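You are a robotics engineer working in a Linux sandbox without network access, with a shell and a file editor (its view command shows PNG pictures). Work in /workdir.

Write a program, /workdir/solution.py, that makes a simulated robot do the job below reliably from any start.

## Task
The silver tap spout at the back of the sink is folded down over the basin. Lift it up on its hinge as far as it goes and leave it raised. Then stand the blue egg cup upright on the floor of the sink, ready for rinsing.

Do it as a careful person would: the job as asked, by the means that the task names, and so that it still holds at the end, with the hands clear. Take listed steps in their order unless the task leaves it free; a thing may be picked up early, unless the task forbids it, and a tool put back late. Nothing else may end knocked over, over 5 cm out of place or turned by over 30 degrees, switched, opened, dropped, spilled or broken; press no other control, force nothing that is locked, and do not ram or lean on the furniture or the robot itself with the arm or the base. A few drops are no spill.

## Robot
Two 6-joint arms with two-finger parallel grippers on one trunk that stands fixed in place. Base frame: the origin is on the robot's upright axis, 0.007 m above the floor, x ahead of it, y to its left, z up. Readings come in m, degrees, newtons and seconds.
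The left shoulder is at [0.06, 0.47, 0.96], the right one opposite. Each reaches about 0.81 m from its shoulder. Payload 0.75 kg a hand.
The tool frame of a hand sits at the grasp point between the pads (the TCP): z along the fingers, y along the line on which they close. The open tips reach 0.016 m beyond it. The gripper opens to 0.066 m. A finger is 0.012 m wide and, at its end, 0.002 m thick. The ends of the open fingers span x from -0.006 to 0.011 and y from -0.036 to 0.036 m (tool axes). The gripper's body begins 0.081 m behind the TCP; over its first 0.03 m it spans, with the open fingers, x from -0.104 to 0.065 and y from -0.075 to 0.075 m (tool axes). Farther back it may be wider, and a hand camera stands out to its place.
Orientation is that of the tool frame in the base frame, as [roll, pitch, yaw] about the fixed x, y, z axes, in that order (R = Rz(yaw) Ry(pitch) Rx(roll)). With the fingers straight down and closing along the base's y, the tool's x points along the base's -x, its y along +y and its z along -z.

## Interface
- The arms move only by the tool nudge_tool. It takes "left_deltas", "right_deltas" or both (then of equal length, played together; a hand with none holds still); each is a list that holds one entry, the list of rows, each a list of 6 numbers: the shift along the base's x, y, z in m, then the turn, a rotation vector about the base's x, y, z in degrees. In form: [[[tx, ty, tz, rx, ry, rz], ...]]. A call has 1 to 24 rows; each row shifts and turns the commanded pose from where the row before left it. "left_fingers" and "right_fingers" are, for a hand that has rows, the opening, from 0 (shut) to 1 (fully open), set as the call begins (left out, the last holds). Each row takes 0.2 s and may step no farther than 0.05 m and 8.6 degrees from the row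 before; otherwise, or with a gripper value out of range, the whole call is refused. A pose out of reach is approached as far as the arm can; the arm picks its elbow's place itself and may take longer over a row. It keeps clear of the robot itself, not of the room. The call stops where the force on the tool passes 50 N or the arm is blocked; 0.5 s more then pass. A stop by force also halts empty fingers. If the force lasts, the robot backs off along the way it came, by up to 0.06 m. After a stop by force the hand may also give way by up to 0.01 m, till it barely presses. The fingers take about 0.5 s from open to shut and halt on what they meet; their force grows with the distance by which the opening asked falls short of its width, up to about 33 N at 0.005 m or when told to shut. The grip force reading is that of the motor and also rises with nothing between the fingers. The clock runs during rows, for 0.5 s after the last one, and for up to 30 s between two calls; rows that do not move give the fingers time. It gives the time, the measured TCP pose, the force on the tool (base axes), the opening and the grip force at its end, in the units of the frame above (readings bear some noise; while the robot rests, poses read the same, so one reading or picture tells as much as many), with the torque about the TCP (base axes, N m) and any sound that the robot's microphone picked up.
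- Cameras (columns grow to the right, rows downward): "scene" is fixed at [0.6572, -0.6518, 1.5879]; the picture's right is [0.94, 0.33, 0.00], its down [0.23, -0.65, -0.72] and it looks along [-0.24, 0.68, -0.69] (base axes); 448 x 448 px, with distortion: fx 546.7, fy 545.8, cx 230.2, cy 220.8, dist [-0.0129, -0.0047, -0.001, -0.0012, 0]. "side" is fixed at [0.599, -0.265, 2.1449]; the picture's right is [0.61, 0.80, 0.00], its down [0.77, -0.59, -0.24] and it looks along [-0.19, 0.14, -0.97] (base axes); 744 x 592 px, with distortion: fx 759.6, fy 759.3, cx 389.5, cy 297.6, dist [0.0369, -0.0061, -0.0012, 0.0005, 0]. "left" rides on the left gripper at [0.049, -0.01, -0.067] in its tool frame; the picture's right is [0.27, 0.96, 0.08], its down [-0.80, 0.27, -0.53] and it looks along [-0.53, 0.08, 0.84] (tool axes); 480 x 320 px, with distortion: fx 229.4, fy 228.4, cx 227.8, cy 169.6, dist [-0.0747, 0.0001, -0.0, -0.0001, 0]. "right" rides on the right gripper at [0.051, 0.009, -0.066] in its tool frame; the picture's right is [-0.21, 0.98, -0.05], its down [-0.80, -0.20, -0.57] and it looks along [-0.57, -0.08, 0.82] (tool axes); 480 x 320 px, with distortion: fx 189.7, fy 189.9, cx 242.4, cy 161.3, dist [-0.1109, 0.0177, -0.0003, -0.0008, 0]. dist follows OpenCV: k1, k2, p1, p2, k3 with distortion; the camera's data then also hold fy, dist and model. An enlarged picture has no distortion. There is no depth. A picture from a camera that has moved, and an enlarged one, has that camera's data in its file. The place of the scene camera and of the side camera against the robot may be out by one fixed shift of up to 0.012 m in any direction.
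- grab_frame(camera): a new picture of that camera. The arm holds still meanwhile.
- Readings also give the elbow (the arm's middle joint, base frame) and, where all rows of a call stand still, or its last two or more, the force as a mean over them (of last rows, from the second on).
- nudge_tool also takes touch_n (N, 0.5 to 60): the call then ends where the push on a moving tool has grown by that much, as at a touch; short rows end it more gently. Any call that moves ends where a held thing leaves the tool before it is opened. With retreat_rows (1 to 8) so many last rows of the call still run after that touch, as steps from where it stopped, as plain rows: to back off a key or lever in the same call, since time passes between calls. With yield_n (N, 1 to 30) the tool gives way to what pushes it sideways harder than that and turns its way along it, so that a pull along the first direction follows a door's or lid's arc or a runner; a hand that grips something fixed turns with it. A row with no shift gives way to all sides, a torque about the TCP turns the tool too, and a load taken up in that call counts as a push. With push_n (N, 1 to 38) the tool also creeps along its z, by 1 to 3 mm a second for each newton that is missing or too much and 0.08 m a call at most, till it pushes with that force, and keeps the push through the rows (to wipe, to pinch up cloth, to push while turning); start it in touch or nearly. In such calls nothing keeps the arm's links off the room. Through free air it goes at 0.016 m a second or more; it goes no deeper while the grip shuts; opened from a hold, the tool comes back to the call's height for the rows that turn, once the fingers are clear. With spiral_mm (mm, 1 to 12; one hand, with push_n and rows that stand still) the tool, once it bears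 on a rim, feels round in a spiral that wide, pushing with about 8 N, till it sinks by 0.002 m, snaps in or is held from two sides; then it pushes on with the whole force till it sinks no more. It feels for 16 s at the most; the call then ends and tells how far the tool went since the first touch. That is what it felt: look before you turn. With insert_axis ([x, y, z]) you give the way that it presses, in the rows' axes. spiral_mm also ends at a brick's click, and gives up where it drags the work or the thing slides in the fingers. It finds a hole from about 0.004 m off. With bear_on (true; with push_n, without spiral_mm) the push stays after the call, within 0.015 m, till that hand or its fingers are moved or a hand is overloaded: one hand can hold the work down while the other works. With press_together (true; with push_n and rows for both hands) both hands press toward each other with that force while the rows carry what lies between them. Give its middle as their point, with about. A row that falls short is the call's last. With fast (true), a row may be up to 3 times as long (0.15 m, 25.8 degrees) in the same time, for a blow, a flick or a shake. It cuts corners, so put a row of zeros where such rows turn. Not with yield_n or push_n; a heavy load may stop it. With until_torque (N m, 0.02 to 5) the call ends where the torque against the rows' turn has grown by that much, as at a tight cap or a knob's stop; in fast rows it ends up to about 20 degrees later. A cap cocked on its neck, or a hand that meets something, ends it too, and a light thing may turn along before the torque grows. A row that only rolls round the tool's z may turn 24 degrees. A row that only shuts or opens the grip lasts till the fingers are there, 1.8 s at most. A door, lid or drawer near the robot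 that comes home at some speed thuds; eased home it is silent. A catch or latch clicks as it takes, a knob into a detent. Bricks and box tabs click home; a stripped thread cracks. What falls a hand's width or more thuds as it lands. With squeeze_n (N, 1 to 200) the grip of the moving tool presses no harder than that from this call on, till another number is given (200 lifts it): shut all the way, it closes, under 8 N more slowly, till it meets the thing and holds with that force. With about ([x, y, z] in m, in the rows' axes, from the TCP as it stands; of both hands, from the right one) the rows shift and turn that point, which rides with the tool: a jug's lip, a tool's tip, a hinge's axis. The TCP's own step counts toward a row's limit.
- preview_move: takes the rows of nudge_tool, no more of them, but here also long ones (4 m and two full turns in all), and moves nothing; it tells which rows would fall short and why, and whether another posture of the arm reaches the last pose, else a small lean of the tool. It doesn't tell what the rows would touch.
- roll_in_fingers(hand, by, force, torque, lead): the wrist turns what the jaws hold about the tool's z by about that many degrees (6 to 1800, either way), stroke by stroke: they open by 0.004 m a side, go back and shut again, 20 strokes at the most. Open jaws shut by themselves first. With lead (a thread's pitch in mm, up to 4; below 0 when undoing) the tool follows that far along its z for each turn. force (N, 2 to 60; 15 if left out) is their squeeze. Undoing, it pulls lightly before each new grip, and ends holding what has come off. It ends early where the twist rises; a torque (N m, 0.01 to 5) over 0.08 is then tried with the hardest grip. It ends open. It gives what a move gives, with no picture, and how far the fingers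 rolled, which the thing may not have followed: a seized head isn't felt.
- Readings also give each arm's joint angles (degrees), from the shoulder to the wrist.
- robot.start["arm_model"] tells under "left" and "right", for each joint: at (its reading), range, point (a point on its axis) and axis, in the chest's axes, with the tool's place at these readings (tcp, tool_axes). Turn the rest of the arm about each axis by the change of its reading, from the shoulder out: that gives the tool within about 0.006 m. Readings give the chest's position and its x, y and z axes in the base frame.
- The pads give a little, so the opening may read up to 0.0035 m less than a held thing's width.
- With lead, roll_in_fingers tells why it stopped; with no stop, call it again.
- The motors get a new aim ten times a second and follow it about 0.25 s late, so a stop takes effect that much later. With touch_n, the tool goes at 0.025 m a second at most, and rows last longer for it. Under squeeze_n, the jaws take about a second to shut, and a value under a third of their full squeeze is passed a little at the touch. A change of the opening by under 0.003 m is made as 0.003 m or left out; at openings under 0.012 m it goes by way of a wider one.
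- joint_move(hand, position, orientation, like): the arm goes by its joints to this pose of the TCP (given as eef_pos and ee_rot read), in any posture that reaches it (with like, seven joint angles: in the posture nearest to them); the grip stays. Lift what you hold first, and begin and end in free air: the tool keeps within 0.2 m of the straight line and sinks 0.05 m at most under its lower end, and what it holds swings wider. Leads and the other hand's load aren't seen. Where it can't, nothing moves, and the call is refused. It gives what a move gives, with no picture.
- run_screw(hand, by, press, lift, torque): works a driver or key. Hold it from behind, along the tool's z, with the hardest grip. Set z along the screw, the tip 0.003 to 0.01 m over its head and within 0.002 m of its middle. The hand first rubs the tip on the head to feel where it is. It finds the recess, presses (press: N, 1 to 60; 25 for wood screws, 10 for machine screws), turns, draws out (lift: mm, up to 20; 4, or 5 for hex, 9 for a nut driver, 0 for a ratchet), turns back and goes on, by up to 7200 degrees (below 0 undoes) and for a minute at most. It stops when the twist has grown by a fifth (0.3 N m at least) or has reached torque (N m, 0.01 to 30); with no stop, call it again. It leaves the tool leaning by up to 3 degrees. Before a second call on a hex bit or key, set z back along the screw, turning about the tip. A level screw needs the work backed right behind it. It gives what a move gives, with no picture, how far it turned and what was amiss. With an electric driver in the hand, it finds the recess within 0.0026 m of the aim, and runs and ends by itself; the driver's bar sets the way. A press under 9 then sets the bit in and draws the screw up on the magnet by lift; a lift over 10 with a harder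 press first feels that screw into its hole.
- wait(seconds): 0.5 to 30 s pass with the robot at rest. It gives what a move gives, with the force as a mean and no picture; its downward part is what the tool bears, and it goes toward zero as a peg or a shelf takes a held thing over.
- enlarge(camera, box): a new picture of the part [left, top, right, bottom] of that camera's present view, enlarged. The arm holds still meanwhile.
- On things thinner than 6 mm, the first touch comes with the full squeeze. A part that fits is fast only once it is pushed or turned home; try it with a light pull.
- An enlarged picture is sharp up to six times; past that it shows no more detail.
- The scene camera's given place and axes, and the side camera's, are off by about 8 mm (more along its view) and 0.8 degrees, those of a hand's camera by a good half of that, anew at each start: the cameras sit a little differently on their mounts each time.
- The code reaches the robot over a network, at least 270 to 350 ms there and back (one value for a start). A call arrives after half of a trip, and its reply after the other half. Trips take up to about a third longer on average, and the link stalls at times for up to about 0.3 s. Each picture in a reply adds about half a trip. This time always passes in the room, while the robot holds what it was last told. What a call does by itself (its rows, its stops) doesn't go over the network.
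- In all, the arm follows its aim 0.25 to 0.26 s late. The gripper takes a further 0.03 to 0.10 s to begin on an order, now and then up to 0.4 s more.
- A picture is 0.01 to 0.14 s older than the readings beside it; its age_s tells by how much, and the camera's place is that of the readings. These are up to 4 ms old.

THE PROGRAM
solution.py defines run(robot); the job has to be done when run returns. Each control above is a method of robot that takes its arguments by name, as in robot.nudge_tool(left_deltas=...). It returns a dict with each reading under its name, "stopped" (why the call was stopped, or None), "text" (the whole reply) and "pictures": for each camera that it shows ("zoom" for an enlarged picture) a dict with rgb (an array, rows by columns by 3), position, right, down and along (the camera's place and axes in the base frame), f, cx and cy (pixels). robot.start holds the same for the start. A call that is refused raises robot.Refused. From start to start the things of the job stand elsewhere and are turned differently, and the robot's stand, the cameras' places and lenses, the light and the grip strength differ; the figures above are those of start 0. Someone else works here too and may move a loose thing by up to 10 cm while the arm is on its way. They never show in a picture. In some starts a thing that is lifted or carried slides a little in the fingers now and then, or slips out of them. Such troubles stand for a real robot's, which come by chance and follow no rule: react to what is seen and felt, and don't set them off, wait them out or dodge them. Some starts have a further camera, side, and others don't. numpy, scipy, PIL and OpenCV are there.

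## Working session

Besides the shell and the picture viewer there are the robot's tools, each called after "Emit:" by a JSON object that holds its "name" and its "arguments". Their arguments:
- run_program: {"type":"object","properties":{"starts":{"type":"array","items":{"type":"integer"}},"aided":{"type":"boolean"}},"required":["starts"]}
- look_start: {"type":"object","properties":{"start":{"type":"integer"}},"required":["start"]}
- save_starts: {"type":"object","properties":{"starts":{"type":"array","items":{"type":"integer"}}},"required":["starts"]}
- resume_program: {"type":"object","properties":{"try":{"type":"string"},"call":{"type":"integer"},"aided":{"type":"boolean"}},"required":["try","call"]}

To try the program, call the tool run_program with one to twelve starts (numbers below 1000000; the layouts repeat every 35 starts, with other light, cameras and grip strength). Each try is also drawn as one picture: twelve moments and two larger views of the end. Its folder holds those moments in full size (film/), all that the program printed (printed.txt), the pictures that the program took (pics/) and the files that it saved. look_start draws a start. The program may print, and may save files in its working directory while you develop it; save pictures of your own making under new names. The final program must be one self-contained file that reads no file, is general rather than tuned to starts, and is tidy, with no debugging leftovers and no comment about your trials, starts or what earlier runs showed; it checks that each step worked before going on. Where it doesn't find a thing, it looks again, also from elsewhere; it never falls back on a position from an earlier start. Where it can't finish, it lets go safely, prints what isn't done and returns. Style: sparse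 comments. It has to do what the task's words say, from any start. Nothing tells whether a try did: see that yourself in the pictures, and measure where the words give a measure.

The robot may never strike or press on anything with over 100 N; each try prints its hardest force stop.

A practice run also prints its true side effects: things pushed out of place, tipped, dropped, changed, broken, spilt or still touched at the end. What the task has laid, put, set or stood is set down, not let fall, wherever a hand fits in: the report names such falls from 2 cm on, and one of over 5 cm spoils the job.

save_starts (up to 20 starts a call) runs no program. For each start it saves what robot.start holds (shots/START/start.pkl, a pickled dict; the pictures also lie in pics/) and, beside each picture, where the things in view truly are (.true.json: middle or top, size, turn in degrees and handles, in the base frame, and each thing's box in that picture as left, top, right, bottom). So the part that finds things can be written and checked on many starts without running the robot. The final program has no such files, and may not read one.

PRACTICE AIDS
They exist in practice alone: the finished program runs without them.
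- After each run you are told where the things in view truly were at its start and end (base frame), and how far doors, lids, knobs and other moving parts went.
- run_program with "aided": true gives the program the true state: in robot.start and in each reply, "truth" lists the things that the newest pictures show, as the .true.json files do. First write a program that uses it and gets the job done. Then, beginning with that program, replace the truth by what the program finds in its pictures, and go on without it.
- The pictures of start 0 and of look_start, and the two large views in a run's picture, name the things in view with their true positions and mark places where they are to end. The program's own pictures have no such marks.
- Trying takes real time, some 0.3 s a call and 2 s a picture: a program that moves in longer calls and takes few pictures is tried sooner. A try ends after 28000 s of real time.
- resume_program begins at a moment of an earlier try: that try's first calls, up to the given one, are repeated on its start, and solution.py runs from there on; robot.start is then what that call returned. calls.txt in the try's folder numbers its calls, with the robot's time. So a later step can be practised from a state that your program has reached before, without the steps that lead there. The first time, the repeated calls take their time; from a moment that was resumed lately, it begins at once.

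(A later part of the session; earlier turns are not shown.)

```bash
cd /workdir && cat src/h_job.py
```

```text
# ---------------------------------------------------------------- the job

LOOKOUTS = np.array([[35, 5], [-40, 5], [10, 35], [-30, 35], [0, 15], [50, 25], [-15, -10], [-55, 20]]) * DEG
SPOUT_SQUEEZE, CUP_SQUEEZE = 18, 14


class Job(Planner):
    def __init__(self, robot):
        self.robot, self.cameras, self.shape = robot, {}, Cup(pose())
        sink = self.find_sink()
        self.left, self.right = Arm(robot, "left", sink), Arm(robot, "right", sink)
        super().__init__([self.right, self.left])

    def picture(self, camera):
        return View(self.robot.grab_frame(camera=camera)["pictures"][camera])

    def find_sink(self):
        pictures, places = self.robot.start["pictures"], []
        for camera in [name for name in ("scene", "side") if name in pictures]:
            found = find_sink(View(pictures[camera])) or find_sink(self.picture(camera))
            if found:
                places.append(found[0])
                self.cameras[camera] = found[1]
        if not places:
            raise Stuck("no camera shows the sink")
        return np.mean(places, 0)

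    def placed(self, view, camera):
        """A fixed camera's view in the sink's frame, without the parts that the arms may hide."""
        view, hidden = view.at(self.cameras[camera].T), np.zeros(view.shade.shape, np.uint8)
        for arm in self.arms:
            centres, radii = arm.balls(arm.now)
            for uv, radius in zip(view.project(centres).astype(int), radii * view.scale(centres)):
                cv2.circle(hidden, uv.tolist(), int(radius), 1, -1)
        view.clear = hidden == 0
        return view

    def overviews(self):
        return [self.placed(self.picture(camera), camera) for camera in self.cameras]

    def close_ups(self, point, reach):
        views = []
        for camera, view in self.cameras.items():
            uv, half = view.project(point), reach * view.scale(point)
            if view.inside(uv):
                box = np.clip([uv - half, uv + half], 0, view.size - 1).astype(int).ravel().tolist()
                views.append(self.placed(View(self.robot.enlarge(camera=camera, box=box)["pictures"]["zoom"]), camera))
        return views

    def tour(self, arm, points):
        """Views of the points from the hand's camera, each from another side."""
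        for swing, tilt in LOOKOUTS:
            T = self.lookout(arm, points, swing, tilt)
            if T is not None and self.travel(arm, T):
                yield arm.look()

    def calibrate(self, arm):
        views, readings = [], []
        for view in self.tour(arm, LINES[LINES[:, 0] < 0.05]):
            views.append(view)
            readings.append(arm.readings)
            if len(views) >= 4:
                arm.calibrate(views, readings)
            if arm.calibrated:
                return
        raise Stuck(f"the {arm.side} hand's camera doesn't find the sink")

    def prepare(self):
        self.cup = self.cup_from_afar()
        self.tuck(self.left)
        self.calibrate(self.right)

    # ---- the spout

    def see_spout(self):
        views = self.close_ups(along_spout(SPOUT_TRAVEL / 2, 0.1), 0.13)
        angle = find_spout(views) if views else None
        tour = self.tour(self.right, np.array([along_spout(a, SPOUT_LENGTH) for a in (0, SPOUT_TRAVEL)]))
        while angle is None:
            views.append(next(tour, None))
            if views[-1] is None:
                raise Stuck("no camera shows the spout")
            angle = find_spout(views)
        note('spout seen', angle / DEG, len(views))  #DEV
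        self.spout = float(np.clip(angle, 0, SPOUT_TRAVEL))
        return self.spout > SPOUT_TRAVEL - 4.5 * DEG

    def swing_spout(self, arm):
        """Carries the pinched spout up its arc; True once it stands against its stop."""
        def about_hinge():
            x, _, z = arm.now[:3, 3] - HINGE
            return np.arctan2(z, -x), np.hypot(x, z)

        axes, zero = arm.now[:3, :3], about_hinge()[0] - self.spout
        force, stalls = 2.0, 0
        for _ in range(80):
            (angle, radius), near_end = about_hinge(), self.spout > SPOUT_TRAVEL - 12 * DEG
            step = (2 if near_end else 4) * DEG
            shift = along_spout(angle + step, radius) - along_spout(angle, radius)
            moved = arm.press(pose(arm.now[:3, 3], axes), shift, force * unit(shift))
            if arm.read("grip_width") < 0.012:
                return False
            self.spout = about_hinge()[0] - zero
            share = (about_hinge()[0] - angle) / step
            stalls = stalls + 1 if share < 0.15 else 0
            note(f'  arc {self.spout / DEG:.1f} f {force:.0f}', arm.read('ft_force'), arm.read('grip_width'), round(radius * 1e3, 1), round(arm.now[1, 3] * 1e3, 1), (turn_between(pose(axes=axes), arm.now) / DEG).round(1))  #DEV
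            force = max(force + np.clip(3 * (1 - share), -3, 3), 0)
            if near_end and (stalls == 3 or not moved):
                return True
            if force > 36 or self.spout > SPOUT_TRAVEL + 10 * DEG:
                break
        return False

    def raise_spout(self):
        arm = self.right
        self.see_spout()
        for attempt in range(4):
            grasp, at_stop = on_spout(self.spout, self.spout_tilt(arm)), False
            self.travel(arm, backed(grasp, 0.07))
            if arm.settle(backed(grasp, 0.07), 0.005) and arm.straight(grasp) and arm.settle(grasp, 0.002):
                if 0.017 < arm.grip(SPOUT_SQUEEZE + 8 * attempt) < 0.034:
                    note('pinched', arm.read('grip_width'), (arm.now - grasp)[:3, 3] * 1e3)  #DEV
                    at_stop = self.swing_spout(arm)
                arm.relax()
                arm.grip(0)
            arm.straight(backed(arm.now, 0.07))
            self.tuck(arm)
            if self.see_spout() and at_stop:
                return
        raise Stuck("the spout doesn't come up to its stop")

    # ---- the egg cup

    def search(self, views):
        return max([(0.0, None)] + [search_cup(view, self.shape) for view in views], key=lambda found: found[0])

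    def cup_from_afar(self):
        overlap, cup = self.search(self.overviews())
        if overlap < 0.2:
            return None
        views = self.close_ups(cup.centre, 0.08)
        overlap, cup = self.search(views)
        if overlap < 0.6:
            return None
        views = [view for view in views if cup.overlap(view) > 0.5]
        cup = fit_cup(views, cup, [0.005, 0.005, 0.002], [0.01, 0.01, 0.1], 0.05)
        note('cup afar', round(overlap, 2), cup.centre, cup.axis.round(2), cup.radius * 2, cup.height)  #DEV
        if cup.lean < 10 * DEG:
            self.shape = cup
        return cup

    def find_cup(self, arm):
        self.cup = self.cup_from_afar()
        if self.cup is None:
            self.tuck(arm)
            self.cup = self.cup_from_afar()
        if self.cup is None:
            worktop = grid(np.arange(-0.2, 0.2, 0.05), [0.2, 0.28], [0.15])
            for view in itertools.chain(self.tour(arm, np.vstack([FLOOR[::4], worktop])), self.tour(arm, worktop)):
                overlap, cup = self.search([view])
                if overlap > 0.6:
                    self.cup = cup
                    return
            raise Stuck("no camera shows the egg cup")

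    def see_cup(self, arm):
        """Looks at the cup from close by and gives how far it is from where it was thought to be."""
        view, before = arm.look(), self.cup
        self.cup = track_cup(view, before, [0.02, 0.02, 0.2])
        if self.cup and abs(self.cup.bottom() - ground_under(self.cup.centre)) > 0.025:
            self.cup = None
        note('cup near', self.cup and (round(self.cup.overlap(view), 2), self.cup.centre, self.cup.axis.round(2), ((self.cup.centre - before.centre) * 1e3).round(1)))  #DEV
        return norm(self.cup.centre - before.centre) if self.cup else np.inf

    def see_held(self, arm):
        """Finds how the cup sits in the fingers; False if it has left them."""
        if arm.read("grip_width") < 0.012:
            return False
        view = arm.look().at(arm.mount)
        held = track_cup(view, self.held, 0.3)
        note('held', arm.read('grip_width'), held and (round(held.overlap(view), 2), (held.centre * 1e3).round(1), round(np.arctan2(-held.axis[0], -held.axis[2]) / DEG), round(held.axis[1], 2)))  #DEV
        self.held = held or self.held
        return True

    def pick_up(self, arm, grasp):
        reach = grasp[:3, 3] - self.cup.centre
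        self.travel(arm, backed(grasp, STANDOFF))
        for back, within in ((0.05, 0.003), (0.0, 0.002), (0.0, 0.002)):
            if self.see_cup(arm) > (0.025 if back else 0.008):
                return False
            grasp = pose(self.cup.centre + reach, grasp[:3, :3])
            goal = backed(grasp, back)
            if apart(arm.now, goal) > within and not (arm.straight(goal, 0.008) and arm.settle(goal, within)):
                return False
        width = arm.grip(CUP_SQUEEZE)
        if not 1.4 * self.cup.radius < width < 2.2 * self.cup.radius:
            self.cup = None
            return False
        self.cup, self.held = None, self.cup.at(inv(arm.now) @ self.cup.T)
        arm.straight(shifted(arm.now, 0.028 * Z), 0.007)
        return self.see_held(arm)

    def lower(self, arm):
        """Lowers the held cup till the floor takes it."""
        start, heights = arm.now, [arm.now[2, 3]]
        for depth in np.arange(22) * 0.003:
            if not arm.press(shifted(start, -depth * Z), -0.003 * Z, np.zeros(3)):
                return False
            heights.append(arm.now[2, 3])
            gap = self.held.at(arm.now @ self.held.T).bottom()
            note(f'  lower {gap * 1e3:.1f}', arm.read('ft_force'))  #DEV
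            steps = 3 if gap < 0.006 else 6
            if len(heights) > steps and heights[-1 - steps] - heights[-1] < 0.002:
                arm.relax()
                return True
        return False

    def set_down(self, arm):
        for _ in range(4):
            planned = self.held
            slant = np.arctan2(-planned.axis[0], -planned.axis[2])
            goal, worth = self.stand(arm, planned, slant + np.arange(-15, 16, 5) * DEG)
            note('stand', round(worth, 2), goal[:3, 3], goal[:3, 2].round(2))  #DEV
            above = shifted(goal, 0.035 * Z)
            self.travel(arm, above, 0.02)
            if not self.see_held(arm):
                return False
            if norm(self.held.points() - planned.points(), axis=1).max() < 0.006 and apart(arm.now, above) < 0.02:
                break
        arm.straight(shifted(goal, 0.011 * Z), 0.006)
        return self.see_held(arm) and self.lower(arm)

    def let_go(self, arm):
        if self.held and arm.read("grip_width") > 0.012:
            self.cup = self.held.at(arm.now @ self.held.T)
        self.held = None
        arm.grip(0)
        arm.straight(backed(arm.now, 0.07), 0.007)

    def cup_stands(self):
        return bool(self.cup) and self.cup.lean < 8 * DEG and abs(self.cup.bottom()) < 0.012 \
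            and off_basin_floor(self.cup.centre) < 0

    def stand_cup(self):
        arm, self.cup = self.right, None
        for _ in range(6):
            if self.cup is None:
                self.find_cup(arm)
            grasp, worth = self.grasp(arm)
            note('grasp', round(worth, 2), grasp is not None and grasp[:3, 2].round(2))  #DEV
            if worth < 0.15:
                raise Stuck("the egg cup is out of reach")
            placed = self.pick_up(arm, grasp) and self.set_down(arm)
            self.let_go(arm)
            if placed:
                self.cup = self.cup.at(pose(self.cup.centre))
                self.see_cup(arm)
                if self.cup_stands():
                    self.tuck(arm)
                    return
        raise Stuck("the egg cup doesn't stand")


def run(robot):
    left_to_do = ["raise the spout", "stand the egg cup in the sink"]
    try:
        job = Job(robot)
        job.prepare()
        job.raise_spout()
        left_to_do.pop(0)
        job.stand_cup()
        print("Done: the spout is raised and the egg cup stands in the sink.")
    except (Stuck, robot.Refused) as reason:
        print(f"Not done: {' and '.join(left_to_do)}, because {reason}.")
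```

```bash
cd /workdir && cat src/b_view.py src/c_sink.py src/d_room.py
```

```text
# ---------------------------------------------------------------- pictures

class View:
    """A picture, its lens, and the camera's pose T in some frame."""

    def __init__(self, picture):
        self.rgb = np.asarray(picture["rgb"])
        self.size = np.array(self.rgb.shape[1::-1])
        axes = np.column_stack([picture[k] for k in ("right", "down", "along")])
        self.T = pose(picture["position"], Rotation.from_matrix(axes).as_matrix())
        self.focal = np.array([picture["f"], picture.get("fy", picture["f"])])
        self.centre = np.array([picture["cx"], picture["cy"]])
        self.dist = np.asarray(picture.get("dist", np.zeros(5)), float)
        smooth = cv2.GaussianBlur(self.rgb.astype(np.float32), (0, 0), 0.6)
        self.shade = np.log(smooth.mean(2) + 12)
        self.clear = np.ones(self.shade.shape, bool)
        red, green, blue = cv2.split(smooth)
        cast = np.float32(np.clip(np.median(((blue + 5) / (red + 5))[red >= np.median(red)]), 0.6, 1.4))
        self.blueness = np.maximum(blue / cast - 1.7 * red, -70)
        self.blue = (blue / cast > 1.5 * red + 6) & (blue / cast > 1.15 * green)

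    def at(self, T):
        other = copy.copy(self)
        other.T = T
        return other

    def distort(self, xy):
        k1, k2, p1, p2, k3 = self.dist
        x, y = xy[..., 0], xy[..., 1]
        r2 = np.minimum(x * x + y * y, 3.0)
        k = 1 + r2 * (k1 + r2 * (k2 + r2 * k3))
        return np.stack([x * k + 2 * p1 * x * y + p2 * (r2 + 2 * x * x),
                         y * k + 2 * p2 * x * y + p1 * (r2 + 2 * y * y)], -1)

    def pixels(self, local):
        xy = np.clip(local[..., :2] / np.maximum(local[..., 2:], 1e-4), -9, 9)
        return self.distort(xy) * self.focal + self.centre

    def project(self, points):
        return self.pixels((np.asarray(points) - self.T[:3, 3]) @ self.T[:3, :3])

    def ray(self, uv):
        seen = (np.asarray(uv, float) - self.centre) / self.focal
        xy = seen
        for _ in range(20):
            xy = xy + seen - self.distort(xy)
        return unit(np.concatenate([xy, np.ones_like(xy[..., :1])], -1)) @ self.T[:3, :3].T

    def inside(self, uv, margin=3):
        return np.all((uv > margin) & (uv < self.size - 1 - margin), -1)

    def scale(self, points):
        return self.focal[0] / norm(points - self.T[:3, 3], axis=-1)


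def lookup(image, uv):
    ij = np.clip(np.rint(uv).astype(int), 0, np.array(image.shape[1::-1]) - 1)
    return image[ij[..., 1], ij[..., 0]]


def normals(view, points, tangents):
    uv = view.project(points)
    along = unit(view.project(points + 1e-4 * tangents) - uv)
    return uv, along[:, ::-1] * [1, -1]


def profiles(image, uv, normal, offsets):
    line = uv[:, None] + normal[:, None] * offsets[..., None]
    side = normal[:, None, ::-1] * [1.5, -1.5]
    if not len(uv):
        return line[..., 0]
    return sum(cv2.remap(image, (line + k * side).astype(np.float32), None, cv2.INTER_CUBIC,
                         borderMode=cv2.BORDER_REPLICATE) for k in (-1, 0, 1)) / 3


def best_offset(response, offsets, least):
    best = response.argmax(1)
    return offsets[best], (response.max(1) > least) & (best > 0) & (best < len(offsets) - 1)


def find_steps(image, uv, normal, reach, least):
    """Where the image rises most steeply along each normal."""
    s = np.arange(-reach, reach + 0.01, 0.25)
    return best_offset(profiles(image, uv, normal, s + 1) - profiles(image, uv, normal, s - 1), s, least)


def find_dark_lines(image, uv, normal, reach, width):
    s = np.arange(-reach, reach + 0.01, 0.25)
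    flank = width[:, None] / 2 + 1.3
    a, mid, b = (profiles(image, uv, normal, s + k * flank) for k in (-1, 0, 1))
    depth = np.minimum(a, b) - mid
    return best_offset(np.where(depth > 0.05, (a + b) / 2 - mid + 0.3 * depth, 0), s, 0.1)


def fit_edges(match, x, sigma, reaches, prior=None):
    """Robust fit of parameters to edges. match(x, reach) gives a function of x: the misses in pixels."""
    prior = x if prior is None else prior
    misses = np.zeros(0)
    for reach in reaches:
        miss = match(x, reach)
        misses = miss(x)
        if len(misses) < 4:
            break
        J = np.column_stack([(miss(x + 1e-3 * s * e) - misses) / (1e-3 * s)
                             for s, e in zip(sigma, np.eye(len(x)))])
        step = np.zeros(len(x))
        for scale in reach * np.array([0.6, 0.4, 0.25, 0.2, 0.2, 0.2]):
            weight = 2 / (1 + ((misses + J @ step) / scale) ** 2) ** 2
            information = J.T @ (J * weight[:, None]) + np.diag(sigma ** -2.0)
            step = -np.linalg.solve(information, J.T @ (weight * misses) + (x - prior) / sigma ** 2)
        x, misses = x + step, misses + J @ step
    return x, int((np.abs(misses) < 0.7).sum())


def segment(a, b, count):
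    a, b = np.array(a, float), np.array(b, float)
    return a + np.outer((np.arange(count) + 0.5) / count, b - a), np.tile(unit(b - a), (count, 1))


def arc(centre, radius, start, end, count):
    a = start + (end - start) * (np.arange(count) + 0.5) / count
    out = np.column_stack([np.cos(a), np.sin(a), 0 * a])
    return centre + radius * out, np.cross(Z, out)


def join(parts):
    return tuple(np.concatenate(p) for p in zip(*parts))


def rounded_box(x0, x1, y0, y1, r, z):
    corners = np.array([[x1 - r, y1 - r, z], [x0 + r, y1 - r, z], [x0 + r, y0 + r, z], [x1 - r, y0 + r, z]])
    parts = []
    for k, out in enumerate((Y, -X, -Y, X)):
        parts.append(arc(corners[k], r, k * np.pi / 2, (k + 1) * np.pi / 2, 6))
        parts.append(segment(corners[k] + r * out, corners[(k + 1) % 4] + r * out, 28))
    return join(parts)


# ---------------------------------------------------------------- the sink unit
# Its frame: origin in the middle of the basin's floor, x to the back, y to the left.

COUNTER_Z = 0.116
DRAIN = np.array([0.011, -0.005, 0.0])
SINK_SEAL = rounded_box(-0.1783, 0.1783, -0.2125, 0.2047, 0.0365, 0.120)
HOB_SEAL = rounded_box(-0.180, 0.180, 0.2816, 0.7603, 0.0326, 0.1203)
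PLUG_RING = arc(DRAIN, 0.0202, 0, 2 * np.pi, 20)
LINES, LINE_TANGENTS = join([SINK_SEAL, HOB_SEAL, PLUG_RING])
LINE_WIDTHS = np.repeat([0.004, 0.003, 0.001], [len(p[0]) for p in (SINK_SEAL, HOB_SEAL, PLUG_RING)])
LINE_FACES = np.cross(LINE_TANGENTS, Z) * (LINES[:, 2:] > 0) + 1.1 * Z


def line_nearness(view, spread):
    """For eight directions of the normal: how near each pixel is to a thin dark line."""
    rows, columns = np.indices(view.shade.shape, np.float32)
    maps = []
    for a in np.arange(8) * np.pi / 8:
        flanks = [cv2.remap(view.shade, columns + float(k * np.cos(a)), rows + float(k * np.sin(a)),
                            cv2.INTER_LINEAR, borderMode=cv2.BORDER_REPLICATE) for k in (-2.5, 2.5)]
        tip = np.rint(4 * np.array([-np.sin(a), np.cos(a)])).astype(int)
        kernel = cv2.line(np.zeros((9, 9), np.float32), (4 - tip).tolist(), (4 + tip).tolist(), 1)
        dark = (np.minimum(*flanks) - view.shade > 0.08).astype(np.float32)
        off_line = cv2.filter2D(dark, -1, kernel / kernel.sum()) < 0.75
        distance = cv2.distanceTransform(off_line.astype(np.uint8), cv2.DIST_L2, 3)
        maps.append(np.exp(-0.5 * (np.minimum(distance, 99) / spread) ** 2))
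    return np.stack(maps, -1)


def line_scores(view, cameras):
    """For each candidate pose of the camera: how well the seals fall on dark lines."""
    near = line_nearness(view, 5) * view.clear[..., None]
    points, tangents = LINES[::3], LINE_TANGENTS[::3]
    scores = []
    for T in np.array_split(cameras, len(cameras) // 2000 + 1):
        local = (points - T[:, None, :3, 3]) @ T[:, :3, :3]
        uv = view.pixels(local)
        d = view.pixels(local + 1e-3 * tangents @ T[:, :3, :3]) - uv
        way = np.rint(np.arctan2(d[..., 0], -d[..., 1]) * 8 / np.pi).astype(int) % 8
        ij = np.clip(np.rint(uv).astype(int), 0, view.size - 1)
        scores.append((near[ij[..., 1], ij[..., 0], way] * view.inside(uv)).sum(1))
    return np.concatenate(scores)


def fit_seals(views, cameras, guesses, prior, sigma):
    """The x for which cameras(x), a pose for each view, lays the seals on their lines; and how many points agree."""
    def match(x, reach):
        found = []
        for view, T in zip(views, cameras(x)):
            uv, normal = normals(view.at(T), LINES, LINE_TANGENTS)
            ok = view.inside(uv) & lookup(view.clear, uv) & (((T[:3, 3] - LINES) * LINE_FACES).sum(1) > 0)
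            points, uv, normal = LINES[ok], uv[ok], normal[ok]
            offset, ok = find_dark_lines(view.shade, uv, normal, reach, LINE_WIDTHS[ok] * view.at(T).scale(points))
            found.append((view, points[ok], (uv + normal * offset[:, None])[ok], normal[ok]))
        return lambda x: np.concatenate([((view.at(T).project(points) - uv) * normal).sum(1)
                                         for (view, points, uv, normal), T in zip(found, cameras(x))])

    order = np.argsort(-sum(line_scores(view, T) for view, T in zip(views, cameras(guesses))))
    fits = [fit_edges(match, x, sigma, (10, 7, 4, 3, 2, 2), prior) for x in guesses[order[[0, 1, 3, 7, 15, 31]]]]
    return max(fits, key=lambda fit: fit[1])


def find_sink(view):
    """From a fixed camera: the sink's x, y, z and yaw in the base frame, and the view in the sink's frame."""
    def cameras(x):
        return [inv(pose(x[..., :3], about(Z, x[..., 3]))) @ view.T @ twist(x[..., 4:])]

    places = grid(np.arange(0.35, 0.76, 0.015), np.arange(-0.6, 0.31, 0.015), [0.755], np.arange(-15, 16, 2.5) * DEG)
    guesses = np.pad(places, ((0, 0), (0, 6)))
    sigma = np.r_[1, 1, 0.02, 1, np.repeat([0.006, 0.5 * DEG], 3)]
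    x, agree = fit_seals([view], cameras, guesses, guesses.mean(0), sigma)
    return (x[:4], view.at(cameras(x)[0])) if agree > 70 else None


# ---------------------------------------------------------------- the fingers, as the hand's camera sees them

def finger_edges():
    points, tangents = join([segment([-0.0191, 0.0377, -0.035], [-0.0014, 0.033, 0.0154], 14),
                             segment([0.0001, 0.033, 0.0154], [0.0068, 0.033, 0.0154], 7),
                             segment([0.0083, 0.0348, 0.0154], [0.0144, 0.0481, -0.015], 14),
                             segment([-0.0094, 0.0380, -0.035], [0.0023, 0.0348, -0.0021], 10),
                             segment([0.0023, 0.0348, -0.0021], [0.0052, 0.0368, -0.020], 7)])
    mirror = np.array([1, -1, 1])
    return join([(points, tangents), (points * mirror, -tangents * mirror)])


def fit_mount(views, mount):
    """The camera's pose on the tool, from pictures of the open fingers; None if they don't show."""
    points, tangents = finger_edges()
    uv, normal = normals(views[0].at(mount), points, tangents)
    sigma = np.array([0.003, 0.003, 0.006, 0.005, 0.005, 0.005])
    shifts = grid(*[np.linspace(-3.5 * s, 3.5 * s, 21) for s in sigma[:3]])
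    local = apply(inv(mount), points) - shifts[:, None]
    score = -0.01 * ((shifts / sigma[:3]) ** 2).sum(1)
    for view in views:
        soft = cv2.GaussianBlur(view.shade, (0, 0), 1.5)
        slope = np.stack(np.gradient(soft)[::-1], -1)
        slope /= norm(slope, axis=-1, keepdims=True) + 0.03
        score += ((lookup(slope, view.pixels(local)) * normal).sum(-1).clip(0) ** 3).sum(1) / len(views)

    def match(x, reach):
        found = []
        for view in views:
            uv, normal = normals(view.at(mount @ twist(x)), points, tangents)
            offset, ok = find_steps(np.exp(view.shade / 2), uv, normal, reach, 0.5)
            ok &= view.inside(uv)
            found.append((view, ok, (uv + normal * offset[:, None])[ok], normal[ok]))
        return lambda x: np.concatenate([((view.at(mount @ twist(x)).project(points[ok]) - uv) * normal).sum(1)
                                         for view, ok, uv, normal in found])

    x, agree = fit_edges(match, np.r_[shifts[score.argmax()], 0, 0, 0], sigma, (4, 3, 2, 2), np.zeros(6))
    return mount @ twist(x) if agree > 0.45 * len(points) * len(views) else None


def clear_of_fingers(view, mount, opening):
    outline = np.array([[-0.003, -0.001, 0.017], [0.010, -0.001, 0.017], [0.010, 0.003, 0.017],
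                        [0.016, 0.016, -0.015], [0.024, 0.040, -0.045], [-0.030, 0.045, -0.070],
                        [-0.034, 0.006, -0.075], [0.020, 0.006, -0.060]])
    dense = np.concatenate([np.linspace(a, b, 6) for a, b in itertools.combinations(outline, 2)])
    covered = np.zeros(view.shade.shape, np.uint8)
    for side in (1, -1):
        uv = view.at(mount).project((dense + opening / 2 * Y) * [1, side, 1])
        cv2.fillConvexPoly(covered, cv2.convexHull(np.rint(uv).astype(np.int32)), 1)
    return cv2.dilate(covered, np.ones((5, 5), np.uint8)) == 0


# ---------------------------------------------------------------- the furniture and the spout

HINGE = np.array([0.217, -0.0314, 0.141])
SPOUT_LENGTH, SPOUT_TRAVEL = 0.155, 52 * DEG
COUNTER_FRONT, COUNTER_BACK, COUNTER_END = -0.218, 0.285, -0.28
BASIN_WALL = np.array([[-1, 0], [0.012, 0], [0.034, 0.018], [0.053, 0.10], [0.072, 0.122], [3, 0.122]])
CHAIN_END = np.array([0.13, -0.08, 0.0])
BOXES = np.array([[[-0.220, -1.2, 0.0], [-0.196, -0.28, 1.5]],        # locker door
                  [[-0.252, -0.34, 0.22], [-0.22, -0.30, 0.30]],      # its latch
                  [[-0.055, 0.285, 0.0], [0.150, 0.745, 0.152]],      # pan support
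                  [[0.190, -0.13, 0.0], [0.245, 0.16, 0.168]],        # tap body and valve
                  [[0.100, 0.100, 0.17], [0.225, 0.166, 0.245]],      # hand shower
                  [[0.000, -0.02, 0.0], [0.022, 0.005, 0.024]],       # ring of the plug
                  [[0.285, -1.2, 0.0], [1.0, 1.5, 1.5]]])             # back wall


def off_basin_floor(points):
    q = np.abs(points[..., :2] - [0, -0.004]) - [0.090, 0.113]
    return norm(np.maximum(q, 0), axis=-1) + np.minimum(q.max(-1), 0)


def distance_to_segment(points, a, b):
    t = np.clip((points - a) @ (b - a) / ((b - a) @ (b - a)), 0, 1)
    return norm(points - a - t[..., None] * (b - a), axis=-1)


def distance_to_furniture(points):
    section = np.stack([off_basin_floor(points), points[..., 2]], -1)
    nearest = np.min([distance_to_segment(section, a, b) for a, b in zip(BASIN_WALL, BASIN_WALL[1:])], 0)
    nearest *= np.sign(section[..., 1] - np.interp(section[..., 0], *BASIN_WALL.T))
    for low, high in BOXES:
        q = np.maximum(low - points, points - high)
        nearest = np.minimum(nearest, norm(np.maximum(q, 0), axis=-1) + np.minimum(q.max(-1), 0))
    return nearest


def along_spout(angle, distance):
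    return HINGE + np.multiply.outer(distance, [-np.cos(angle), 0, np.sin(angle)])


def spout_outline(angle, eye):
    distance = np.linspace(0.05, SPOUT_LENGTH, 18)
    middles, radii = along_spout(angle, distance), np.interp(distance, [0.03, SPOUT_LENGTH], [0.015, 0.011])
    axis, sight = along_spout(angle, 1.0) - HINGE, unit(middles[-1] - eye)
    across = unit(np.cross(axis, sight))
    a = np.linspace(0.15, np.pi - 0.15, 10)
    out = np.outer(np.cos(a), across) + np.outer(np.sin(a), np.cross(sight, across))
    flanks = [(middles + side * np.outer(radii, across), np.tile(axis, (len(radii), 1))) for side in (1, -1)]
    return join(flanks + [(middles[-1] + radii[-1] * out, np.cross(sight, out))])


def spout_scores(view, angles):
    slope = np.stack(np.gradient(cv2.GaussianBlur(view.shade, (0, 0), 0.8))[::-1], -1)
    slope /= norm(slope, axis=-1, keepdims=True) + 0.015
    scores = []
    for angle in angles:
        uv, normal = normals(view, *spout_outline(angle, view.T[:3, 3]))
        play = np.linspace(-1, 1, 5)[:, None, None] * (0.5 + 0.0015 * view.scale(HINGE)) * normal
        edge = ((lookup(slope, uv + play) * normal).sum(-1) ** 6).max(0)
        scores.append(np.where(view.inside(uv) & lookup(view.clear, uv), edge, 0.1).mean())
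    return np.array(scores)


def find_spout(views):
    """How far the spout is raised; None if no angle stands out. Views from its side count most."""
    angles = np.arange(-4, 58) * DEG
    weights = [abs(unit(view.T[:3, 3] - HINGE)[1]) for view in views]
    scores = sum((weight * spout_scores(view, angles) for view, weight in zip(views, weights)), 0 * angles)
    best = angles[scores.argmax()]
    note('  spout views', [(round(angles[spout_scores(v, angles).argmax()] / DEG), round(float(spout_scores(v, angles).max()), 2), round(float(abs(unit(v.T[:3, 3] - HINGE)[1])), 2)) for v in views], round(best / DEG), round(scores.max() - scores[np.abs(angles - best) > 8 * DEG].max(), 3))  #DEV
    return best if scores.max() > scores[np.abs(angles - best) > 8 * DEG].max() + 0.04 else None
```

```bash
cd /workdir && cat src/e_cup.py src/g_plan.py devlog.py replay.py errs.py
```

```text
# ---------------------------------------------------------------- the egg cup
# Its frame: origin on the axis at half height, z toward the mouth. Shapes are in radii and heights.

def rings(*radius_height):
    return np.concatenate([arc((h - 0.5) * Z, r, 0, 2 * np.pi, 40)[0] for r, h in radius_height])


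BOWL = rings((0.53, 0.46), (0.66, 0.49), (0.80, 0.53), (0.89, 0.59), (0.925, 0.66), (1.0, 0.985), (0.98, 1.0))
FOOT = rings((0.80, 0.0), (0.835, 0.02), (0.825, 0.05), (0.47, 0.19))
STEM = rings((0.43, 0.19), (0.405, 0.46))
MOUTH = rings((0.94, 0.995))


class Cup:
    def __init__(self, T, radius=0.025, height=0.062):
        self.T, self.radius, self.height = T, radius, height
        self.centre, self.axis = T[:3, 3], T[:3, 2]
        self.lean = np.arccos(np.clip(self.axis[2], -1, 1))

    def at(self, T):
        return Cup(T, self.radius, self.height)

    def points(self, shape=np.vstack([BOWL, FOOT])):
        return apply(self.T, shape * [self.radius, self.radius, self.height])

    def bottom(self):
        return self.points()[:, 2].min()

    def parts(self, view):
        shows_mouth = (view.T[:3, 3] - self.centre) @ self.axis > self.height / 2
        return (FOOT, STEM, BOWL, MOUTH)[:3 + int(shows_mouth)]

    def draw(self, view):
        """The pixels that should be blue."""
        image = np.zeros(view.shade.shape, np.uint8)
        for part in self.parts(view):
            uv = np.rint(view.project(self.points(part)).clip(-2000, 2000) * 16).astype(np.int32)
            cv2.fillConvexPoly(image, cv2.convexHull(uv), int(part is not MOUTH), shift=4)
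        return image > 0

    def outline(self, view):
        """Where the blue ends: points in the cup's own units, their pixels, and normals toward the blue."""
        chords = []
        for part in self.parts(view):
            uv = view.project(self.points(part)).astype(np.float32)
            hull = part[cv2.convexHull(uv, clockwise=part is not MOUTH, returnPoints=False)[:, 0]]
            chords += [segment(a, b, 1 + int(20 * abs(b - a)[2])) for a, b in zip(hull, np.roll(hull, -1, 0))]
        own, along = join(chords)
        uv, normal = normals(view, self.points(own), self.points(own + along) - self.points(own))
        drawn, inner, outer = self.draw(view), uv + 1.5 * normal, uv - 2 * normal
        keep = lookup(drawn & view.clear, inner) & lookup(~drawn & view.clear, outer) & view.inside(uv)
        return own[keep], uv[keep], normal[keep]

    def overlap(self, view):
        """How well the blue at and around the cup's place matches its shape, from 0 to 1."""
        drawn = self.draw(view) & view.clear
        left, top, width, height = cv2.boundingRect(drawn.astype(np.uint8))
        pad = max(width, height) // 4
        window = np.s_[max(top - pad, 0):top + height + pad, max(left - pad, 0):left + width + pad]
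        drawn, blue = drawn[window], (view.blue & view.clear)[window]
        least = 0.7 * self.radius * self.height * view.scale(self.centre) ** 2 / 2
        return (drawn & blue).sum() / max((drawn | blue).sum(), least)


def fit_cup(views, cup, shift, lean, size=1e-4):
    """Fits the cup's outline to the pictures; shift, lean and size tell how far each may be off."""
    def changed(x):
        return Cup(pose(cup.centre + x[:3], turn(x[3:6]) @ cup.T[:3, :3]), cup.radius + x[6], cup.height + x[7])

    def match(x, reach):
        found = []
        for view in views:
            own, uv, normal = changed(x).outline(view)
            offset, ok = find_steps(view.blueness, uv, normal, reach, 5)
            found.append((view, own[ok], (uv + normal * offset[:, None])[ok], normal[ok]))
        return lambda x: np.concatenate([((view.project(changed(x).points(own)) - uv) * normal).sum(1)
                                         for view, own, uv, normal in found])

    sigma = np.r_[np.ones(3) * shift, np.ones(3) * lean, size * cup.radius, size * cup.height]
    far = np.clip(0.007 * max(view.scale(cup.centre) for view in views), 3, 16)
    return changed(fit_edges(match, np.zeros(8), sigma, np.r_[far, np.geomspace(far, 2.5, 6)])[0])


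def blue_blobs(view):
    mask = cv2.morphologyEx((view.blue & view.clear).astype(np.uint8), cv2.MORPH_OPEN, np.ones((3, 3), np.uint8))
    labels = cv2.connectedComponents(cv2.dilate(mask, np.ones((7, 7), np.uint8)))[1] * mask
    areas = np.bincount(labels.ravel())[1:]
    return [labels == k + 1 for k in np.argsort(-areas)[:8] if areas[k] > 25]


def middle(mask):
    m = cv2.moments(mask.view(np.uint8), True)
    return np.array([m["m10"], m["m01"]]) / max(m["m00"], 1)


def onto_blob(view, cup, blob, level):
    """Shifts the cup till it covers the blob: at its present height if level, else as far off as its size tells."""
    eye = view.T[:3, 3]
    way, distance = view.ray(middle(blob)), norm(cup.centre - eye)
    for _ in range(3):
        if level:
            distance = (cup.centre[2] - eye[2]) / min(way[2], -0.05)
        cup = cup.at(pose(eye + distance * way, cup.T[:3, :3]))
        drawn = cup.draw(view) & view.clear
        if not drawn.any():
            break
        way = unit(way + view.ray(middle(blob)) - view.ray(middle(drawn)))
        distance *= np.clip(np.sqrt(0.9 * drawn.sum() / blob.sum()), 0.7, 1.4)
    return cup


def ground_under(point):
    return 0.0 if off_basin_floor(point) < 0.05 else COUNTER_Z


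def on_worktop(point):
    return COUNTER_FRONT - 0.02 < point[0] < COUNTER_BACK and COUNTER_END < point[1] < 0.5


RESTING = [np.eye(3), about(Y, np.pi), *(about(Z, np.arange(16) * np.pi / 8) @ about(Y, 86 * DEG))]


def search_cup(view, model):
    """The cup at rest anywhere on the worktop or in the basin: its overlap and the cup, or 0 and None."""
    guesses = []
    for blob, ground in itertools.product(blue_blobs(view), (0.0, COUNTER_Z)):
        place = onto_blob(view, model.at(pose((ground + 0.03) * Z)), blob, True).centre
        area = blob.sum() / view.scale(place) ** 2
        at_rim = place + (view.T[:3, 3] - place) * max(COUNTER_Z - place[2], 0) / (view.T[2, 3] - place[2])
        if on_worktop(place) and ground_under(place) == ground_under(at_rim) == ground and 2e-4 < area < 8e-3:
            for axes in RESTING:
                resting = model.at(pose((ground - model.at(pose(axes=axes)).bottom()) * Z, axes))
                guesses.append(onto_blob(view, resting, blob, True))
    guesses.sort(key=lambda cup: -cup.overlap(view))
    standing = [cup for cup in guesses[3:] if cup.lean < DEG][:1]
    fits = [fit_cup([view], cup, [0.01, 0.01, 0.001], [0.003, 0.003, 0.3], 0.03) for cup in guesses[:3] + standing]
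    return max([(0.0, None)] + [(cup.overlap(view), cup) for cup in fits], key=lambda found: found[0])


def track_cup(view, cup, lean):
    """The cup in a close view, lying about as it did; None if it doesn't show like that."""
    guesses = [cup] + [onto_blob(view, cup, blob, False) for blob in blue_blobs(view)[:3]]
    guesses.sort(key=lambda guess: -guess.overlap(view))
    best = max((fit_cup([view], guess, 0.02, lean) for guess in guesses[:2]), key=lambda fit: fit.overlap(view))
    return best if best.overlap(view) > 0.6 else None


# ---------------------------------------------------------------- planning

STANDOFF = 0.085
FLOOR = grid(np.arange(-0.06, 0.061, 0.02), np.arange(-0.08, 0.081, 0.02), [0.0])
SPOTS = FLOOR[distance_to_segment(FLOOR, DRAIN, CHAIN_END) > 0.062]


def on_cup(cup, heading, slant):
    """The tool's pose on the cup's bowl; for a standing cup the slant is the tool's tilt."""
    return backed(cup.T @ pose(0.27 * cup.height * Z, tool_axes(heading, slant)), -0.005)


def on_spout(angle, tilt):
    return backed(pose(along_spout(angle, 0.133), tool_axes(0.0, tilt)), -0.004)


class Planner:
    """Knows where the spout, the cup and the arms are, and finds poses and ways that keep clear of them."""

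    def __init__(self, arms):
        self.arms, self.spout, self.cup, self.held = arms, 0.0, None, None

    def margin(self, arm, T, gap=0.022, ignore=()):
        """1 or more where the arm is at ease and keeps the gap (its small parts half of it); 0 where it touches."""
        load = []
        if self.held and "cup" not in ignore:
            load = np.pad(self.held.points(np.vstack([BOWL[-40::5], FOOT[:40:5]])), ((0, 0), (0, 1)))
        centres, radii = arm.balls(T, load)
        distances = [distance_to_furniture(centres)]
        if "spout" not in ignore:
            distances.append(distance_to_segment(centres, HINGE, along_spout(self.spout, SPOUT_LENGTH)) - 0.014)
        if self.cup and "cup" not in ignore:
            distances.append(distance_to_segment(centres, *self.cup.points(np.outer([-0.3, 0.3], Z))) - 0.029)
        for other in self.arms:
            if other is not arm:
                chain = other.now[:3, 3], other.wrist(other.now), other.elbow(other.joints(other.now))
                distances += [distance_to_segment(centres, *chain[k:k + 2]) - r for k, r in enumerate((0.11, 0.06))]
        gaps = (np.min(distances, 0) - radii) / np.where(radii < 0.015, gap / 2, gap)
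        return np.minimum(gaps.min(-1), arm.ease(T))

    def route(self, arm, goal):
        """A way in joint angles over raised or tucked poses, as short as keeping clear allows."""
        ends = np.array([arm.now, goal])
        detours = np.array([shifted(backed(T, back), up * Z)
                            for T in ends for back in (0, 0.06) for up in (0.03, 0.08, 0.14, 0.2)])
        tucked = [np.r_[q[0], TUCKED, q[5]] for q in arm.joints(ends)]
        nodes = np.vstack([arm.joints(ends), tucked, arm.joints(detours[arm.ease(detours) > 0.2])])
        a, b = np.triu_indices(len(nodes), 1)
        poses = arm.tool(np.linspace(nodes[a], nodes[b], 24, axis=1))
        margins = self.margin(arm, poses, 0.03 if arm.calibrated else 0.05)
        least = min(margins[0, 0], margins[0, -1], 0.45) - 0.15
        length = apart(poses[:, 1:], poses[:, :-1]).sum(1) + 0.05 * norm(nodes[a] - nodes[b], axis=1)
        cost = 0.02 + length * (1 + 40 * ((1 - margins).clip(0) ** 2).mean(1))
        costs = np.zeros((len(nodes), len(nodes)))
        costs[a, b] = cost * (margins.min(1) > least)
        following = dijkstra(costs, directed=False, indices=1, return_predecessors=True)[1]
        if following[0] < 0:
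            raise Stuck(f"the {arm.side} arm finds no free way")
        stops = [0]
        while stops[-1] != 1:
            stops.append(following[stops[-1]])
        note('  route', stops, [round(margins[(a == min(i, j)) & (b == max(i, j))].min(), 2) for i, j in zip(stops, stops[1:])])  #DEV
        return nodes[stops]

    def travel(self, arm, goal, step=0.025):
        stops = self.route(arm, goal)
        dense = np.concatenate([np.linspace(a, b, 40) for a, b in zip(stops, stops[1:])])
        poses = arm.tool(dense)
        rows = np.maximum(apart(poses[1:], poses[:-1]) / step, np.abs(np.diff(dense, axis=0)).max(1) / (6 * DEG))
        rows = np.r_[0, rows.cumsum()]
        marks = np.r_[np.arange(0.5, rows[-1] - 1, 1), rows[-1] - np.array([0.9, 0.4, 0.12, 0])]
        return arm.follow(arm.tool(np.column_stack([np.interp(marks, rows, q) for q in dense.T])))

    def tuck(self, arm):
        heading = 0.0 if arm.side == "left" else arm.bearing(0.15 * Y)
        return self.travel(arm, arm.tool(np.r_[heading, TUCKED, 0]))

    def lookout(self, arm, points, swing, tilt):
        """The free pose, turned so against the arm's own direction, from which the camera best sees the points."""
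        places = grid(np.arange(-0.30, 0.03, 0.04), np.arange(-0.16, 0.45, 0.04), [0.24, 0.28, 0.32])
        T = pose(places, tool_axes(arm.bearing(places) + swing, tilt))
        eyes = T @ arm.mount
        local = (points - eyes[:, None, :3, 3]) @ eyes[:, :3, :3]
        uv = arm.last_view.pixels(local)
        seen = arm.last_view.inside(uv, 15) & lookup(arm.last_view.clear, uv)
        worth = (seen / np.maximum(norm(local, axis=-1), 0.25) ** 2).sum(1)
        margin = self.margin(arm, T, 0.03 if arm.calibrated else 0.06)
        best = np.argmax(worth / max(worth.max(), 1) - 0.3 * apart(T, arm.now) + 5 * np.minimum(margin, 1))
        return T[best] if margin[best] > 0.6 else None

    def spout_tilt(self, arm):
        tilts = np.arange(40, 76, 2.5) * DEG
        arcs = np.array([[on_spout(angle, tilt) for angle in np.linspace(self.spout, 58 * DEG, 5)] for tilt in tilts])
        poses = np.concatenate([arcs, backed(arcs[:, [0, -1]], 0.07)], 1)
        margin = self.margin(arm, poses, ignore=["spout"]).min(1)
        note('spout margins', margin.round(1))  #DEV
        if margin.max() < 0.15:
            raise Stuck("the spout is out of reach")
        return tilts[np.argmax(np.minimum(margin, 1.3) - np.abs(tilts - 55 * DEG))]

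    def stand(self, arm, held, tilts):
        """The best pose in which the held cup stands on the basin's floor, and its worth."""
        spot, swing, tilt = grid(np.arange(len(SPOTS)), np.arange(-70, 71, 10) * DEG, tilts).T
        spots = SPOTS[spot.astype(int)]
        axes = tool_axes(arm.bearing(spots) + swing, tilt)
        lean = np.arccos(np.clip(axes[:, 2] @ held.axis, -1, 1))
        foot = held.centre - held.axis * held.height / 2
        T = pose(spots - axes @ foot + np.outer(0.83 * held.radius * np.sin(lean), Z), axes)
        margin = self.margin(arm, np.array([T, shifted(T, 0.05 * Z), backed(T, 0.06)]), ignore=["cup"]).min(0)
        worth = np.minimum(np.minimum(margin, 1 + 0.1 * margin), 1.3 - lean / (18 * DEG))
        effort = np.abs(arm.joints(T) - arm.joints(arm.now)).max(1)
        best = np.argmax(worth - 0.05 * effort + 0.8 * spots[:, 1] - 2 * norm(spots, axis=1))
        return T[best], worth[best]

    def grasp(self, arm):
        """The best grasp on the cup that also lets the arm stand it in the basin, and its worth."""
        options = []
        for slant in np.arange(20, 66, 5) * DEG:
            T = on_cup(self.cup, np.arange(0, 360, 7.5) * DEG, slant)
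            poses = np.array([T, backed(T, STANDOFF), shifted(T, 0.04 * Z)])
            margin = self.margin(arm, poses, ignore=["cup"]).min(0)
            worth = np.minimum(margin, 1 + 0.1 * margin) - 0.05 * np.abs(arm.joints(T)[:, 3:6:2]).sum(1)
            best = T[worth.argmax()]
            if worth.max() > 0:
                standing = self.stand(arm, self.cup.at(inv(best) @ self.cup.T), [slant])[1]
                options.append((best, min(worth.max(), standing) - 0.3 * abs(slant - 45 * DEG)))
        return max(options, key=lambda option: option[1], default=(None, -1))


# ---- development only
import pickle, traceback
np.set_printoptions(precision=4, suppress=True, linewidth=200, legacy='1.25')
LOG = []
def note(*a):
    LOG.append(('note', a, None))
    with open('notes.txt', 'a') as f: print(f'[{sum(1 for l in LOG if l[0] not in ("note","start"))}]', *a, file=f)
class Spy:
    def __init__(self, robot):
        self._r = robot; self.start = robot.start; self.Refused = robot.Refused; LOG.append(('start', None, robot.start))
    def __getattr__(self, name):
        f = getattr(self._r, name)
        def call(**kw):
            r = f(**kw); LOG.append((name, kw, r))
            odd = {k: v for k, v in r.items() if not k.startswith(('left_', 'right_', 'chest', 'truth', 'text', 'pict', 'clock', 'taken', 'stops so', 'stopped in', 'left joints', 'right joints')) and v is not None and 'times' not in k}
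            if odd: note('ODD', str(odd)[:150])
            return r
        return call
_run = run
def run(robot):
    try: _run(Spy(robot))
    except Exception: print(traceback.format_exc()[-700:])
    finally: pickle.dump(LOG, open('log.pkl', 'wb'))
from dev import *
class End(Exception): pass
class Replay:
    """plays back a logged run to the solution.py saved with it"""
    class Refused(Exception): pass
    def __init__(s,L,stop): s.start=L[0][2]; s.calls=[l for l in L if l[0] not in('note','start')]; s.n=0; s.stop=stop
    def __getattr__(s,name):
        def f(**kw):
            if s.n>=min(s.stop,len(s.calls)): raise End
            assert s.calls[s.n][0]==name,(s.n,name,s.calls[s.n][0])
            s.n+=1; return s.calls[s.n-1][2]
        return f
def job_at(run,stop):
    L=log(run); src=open(f'/workdir/runs/{run}/solution.py').read().split('# ---- development only')[0]
    G={'note':lambda *a:None}; exec(src,G)
    r=Replay(L,stop); job=G['Job'](r)
    try: job.prepare(); job.raise_spout(); job.stand_cup()
    except End: pass
    return job,r
import sys,glob,re,numpy as np
for run in sys.argv[1:]:
    E=[]
    for d in glob.glob(f'/workdir/runs/{run}_*'):
        for l in open(d+'/notes.txt'):
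            m=re.search(r'move r (\d+) \[(.*?)\] err \[(.*?)\]',l)
            if m and float(m[2].split()[2])<0.35: E.append((int(m[1]),np.linalg.norm(np.array(m[3].split(),float))))
    E=np.array(E);n=len(glob.glob(f'/workdir/runs/{run}_*'))
    print(run,*[f'rows {lo}-{hi}: {m.sum()/n:.1f}/run {np.percentile(E[m,1],[50,90,100]).round(1)}' for lo,hi in((1,1),(2,11),(12,99)) for m in [(E[:,0]>=lo)&(E[:,0]<=hi)]])
```

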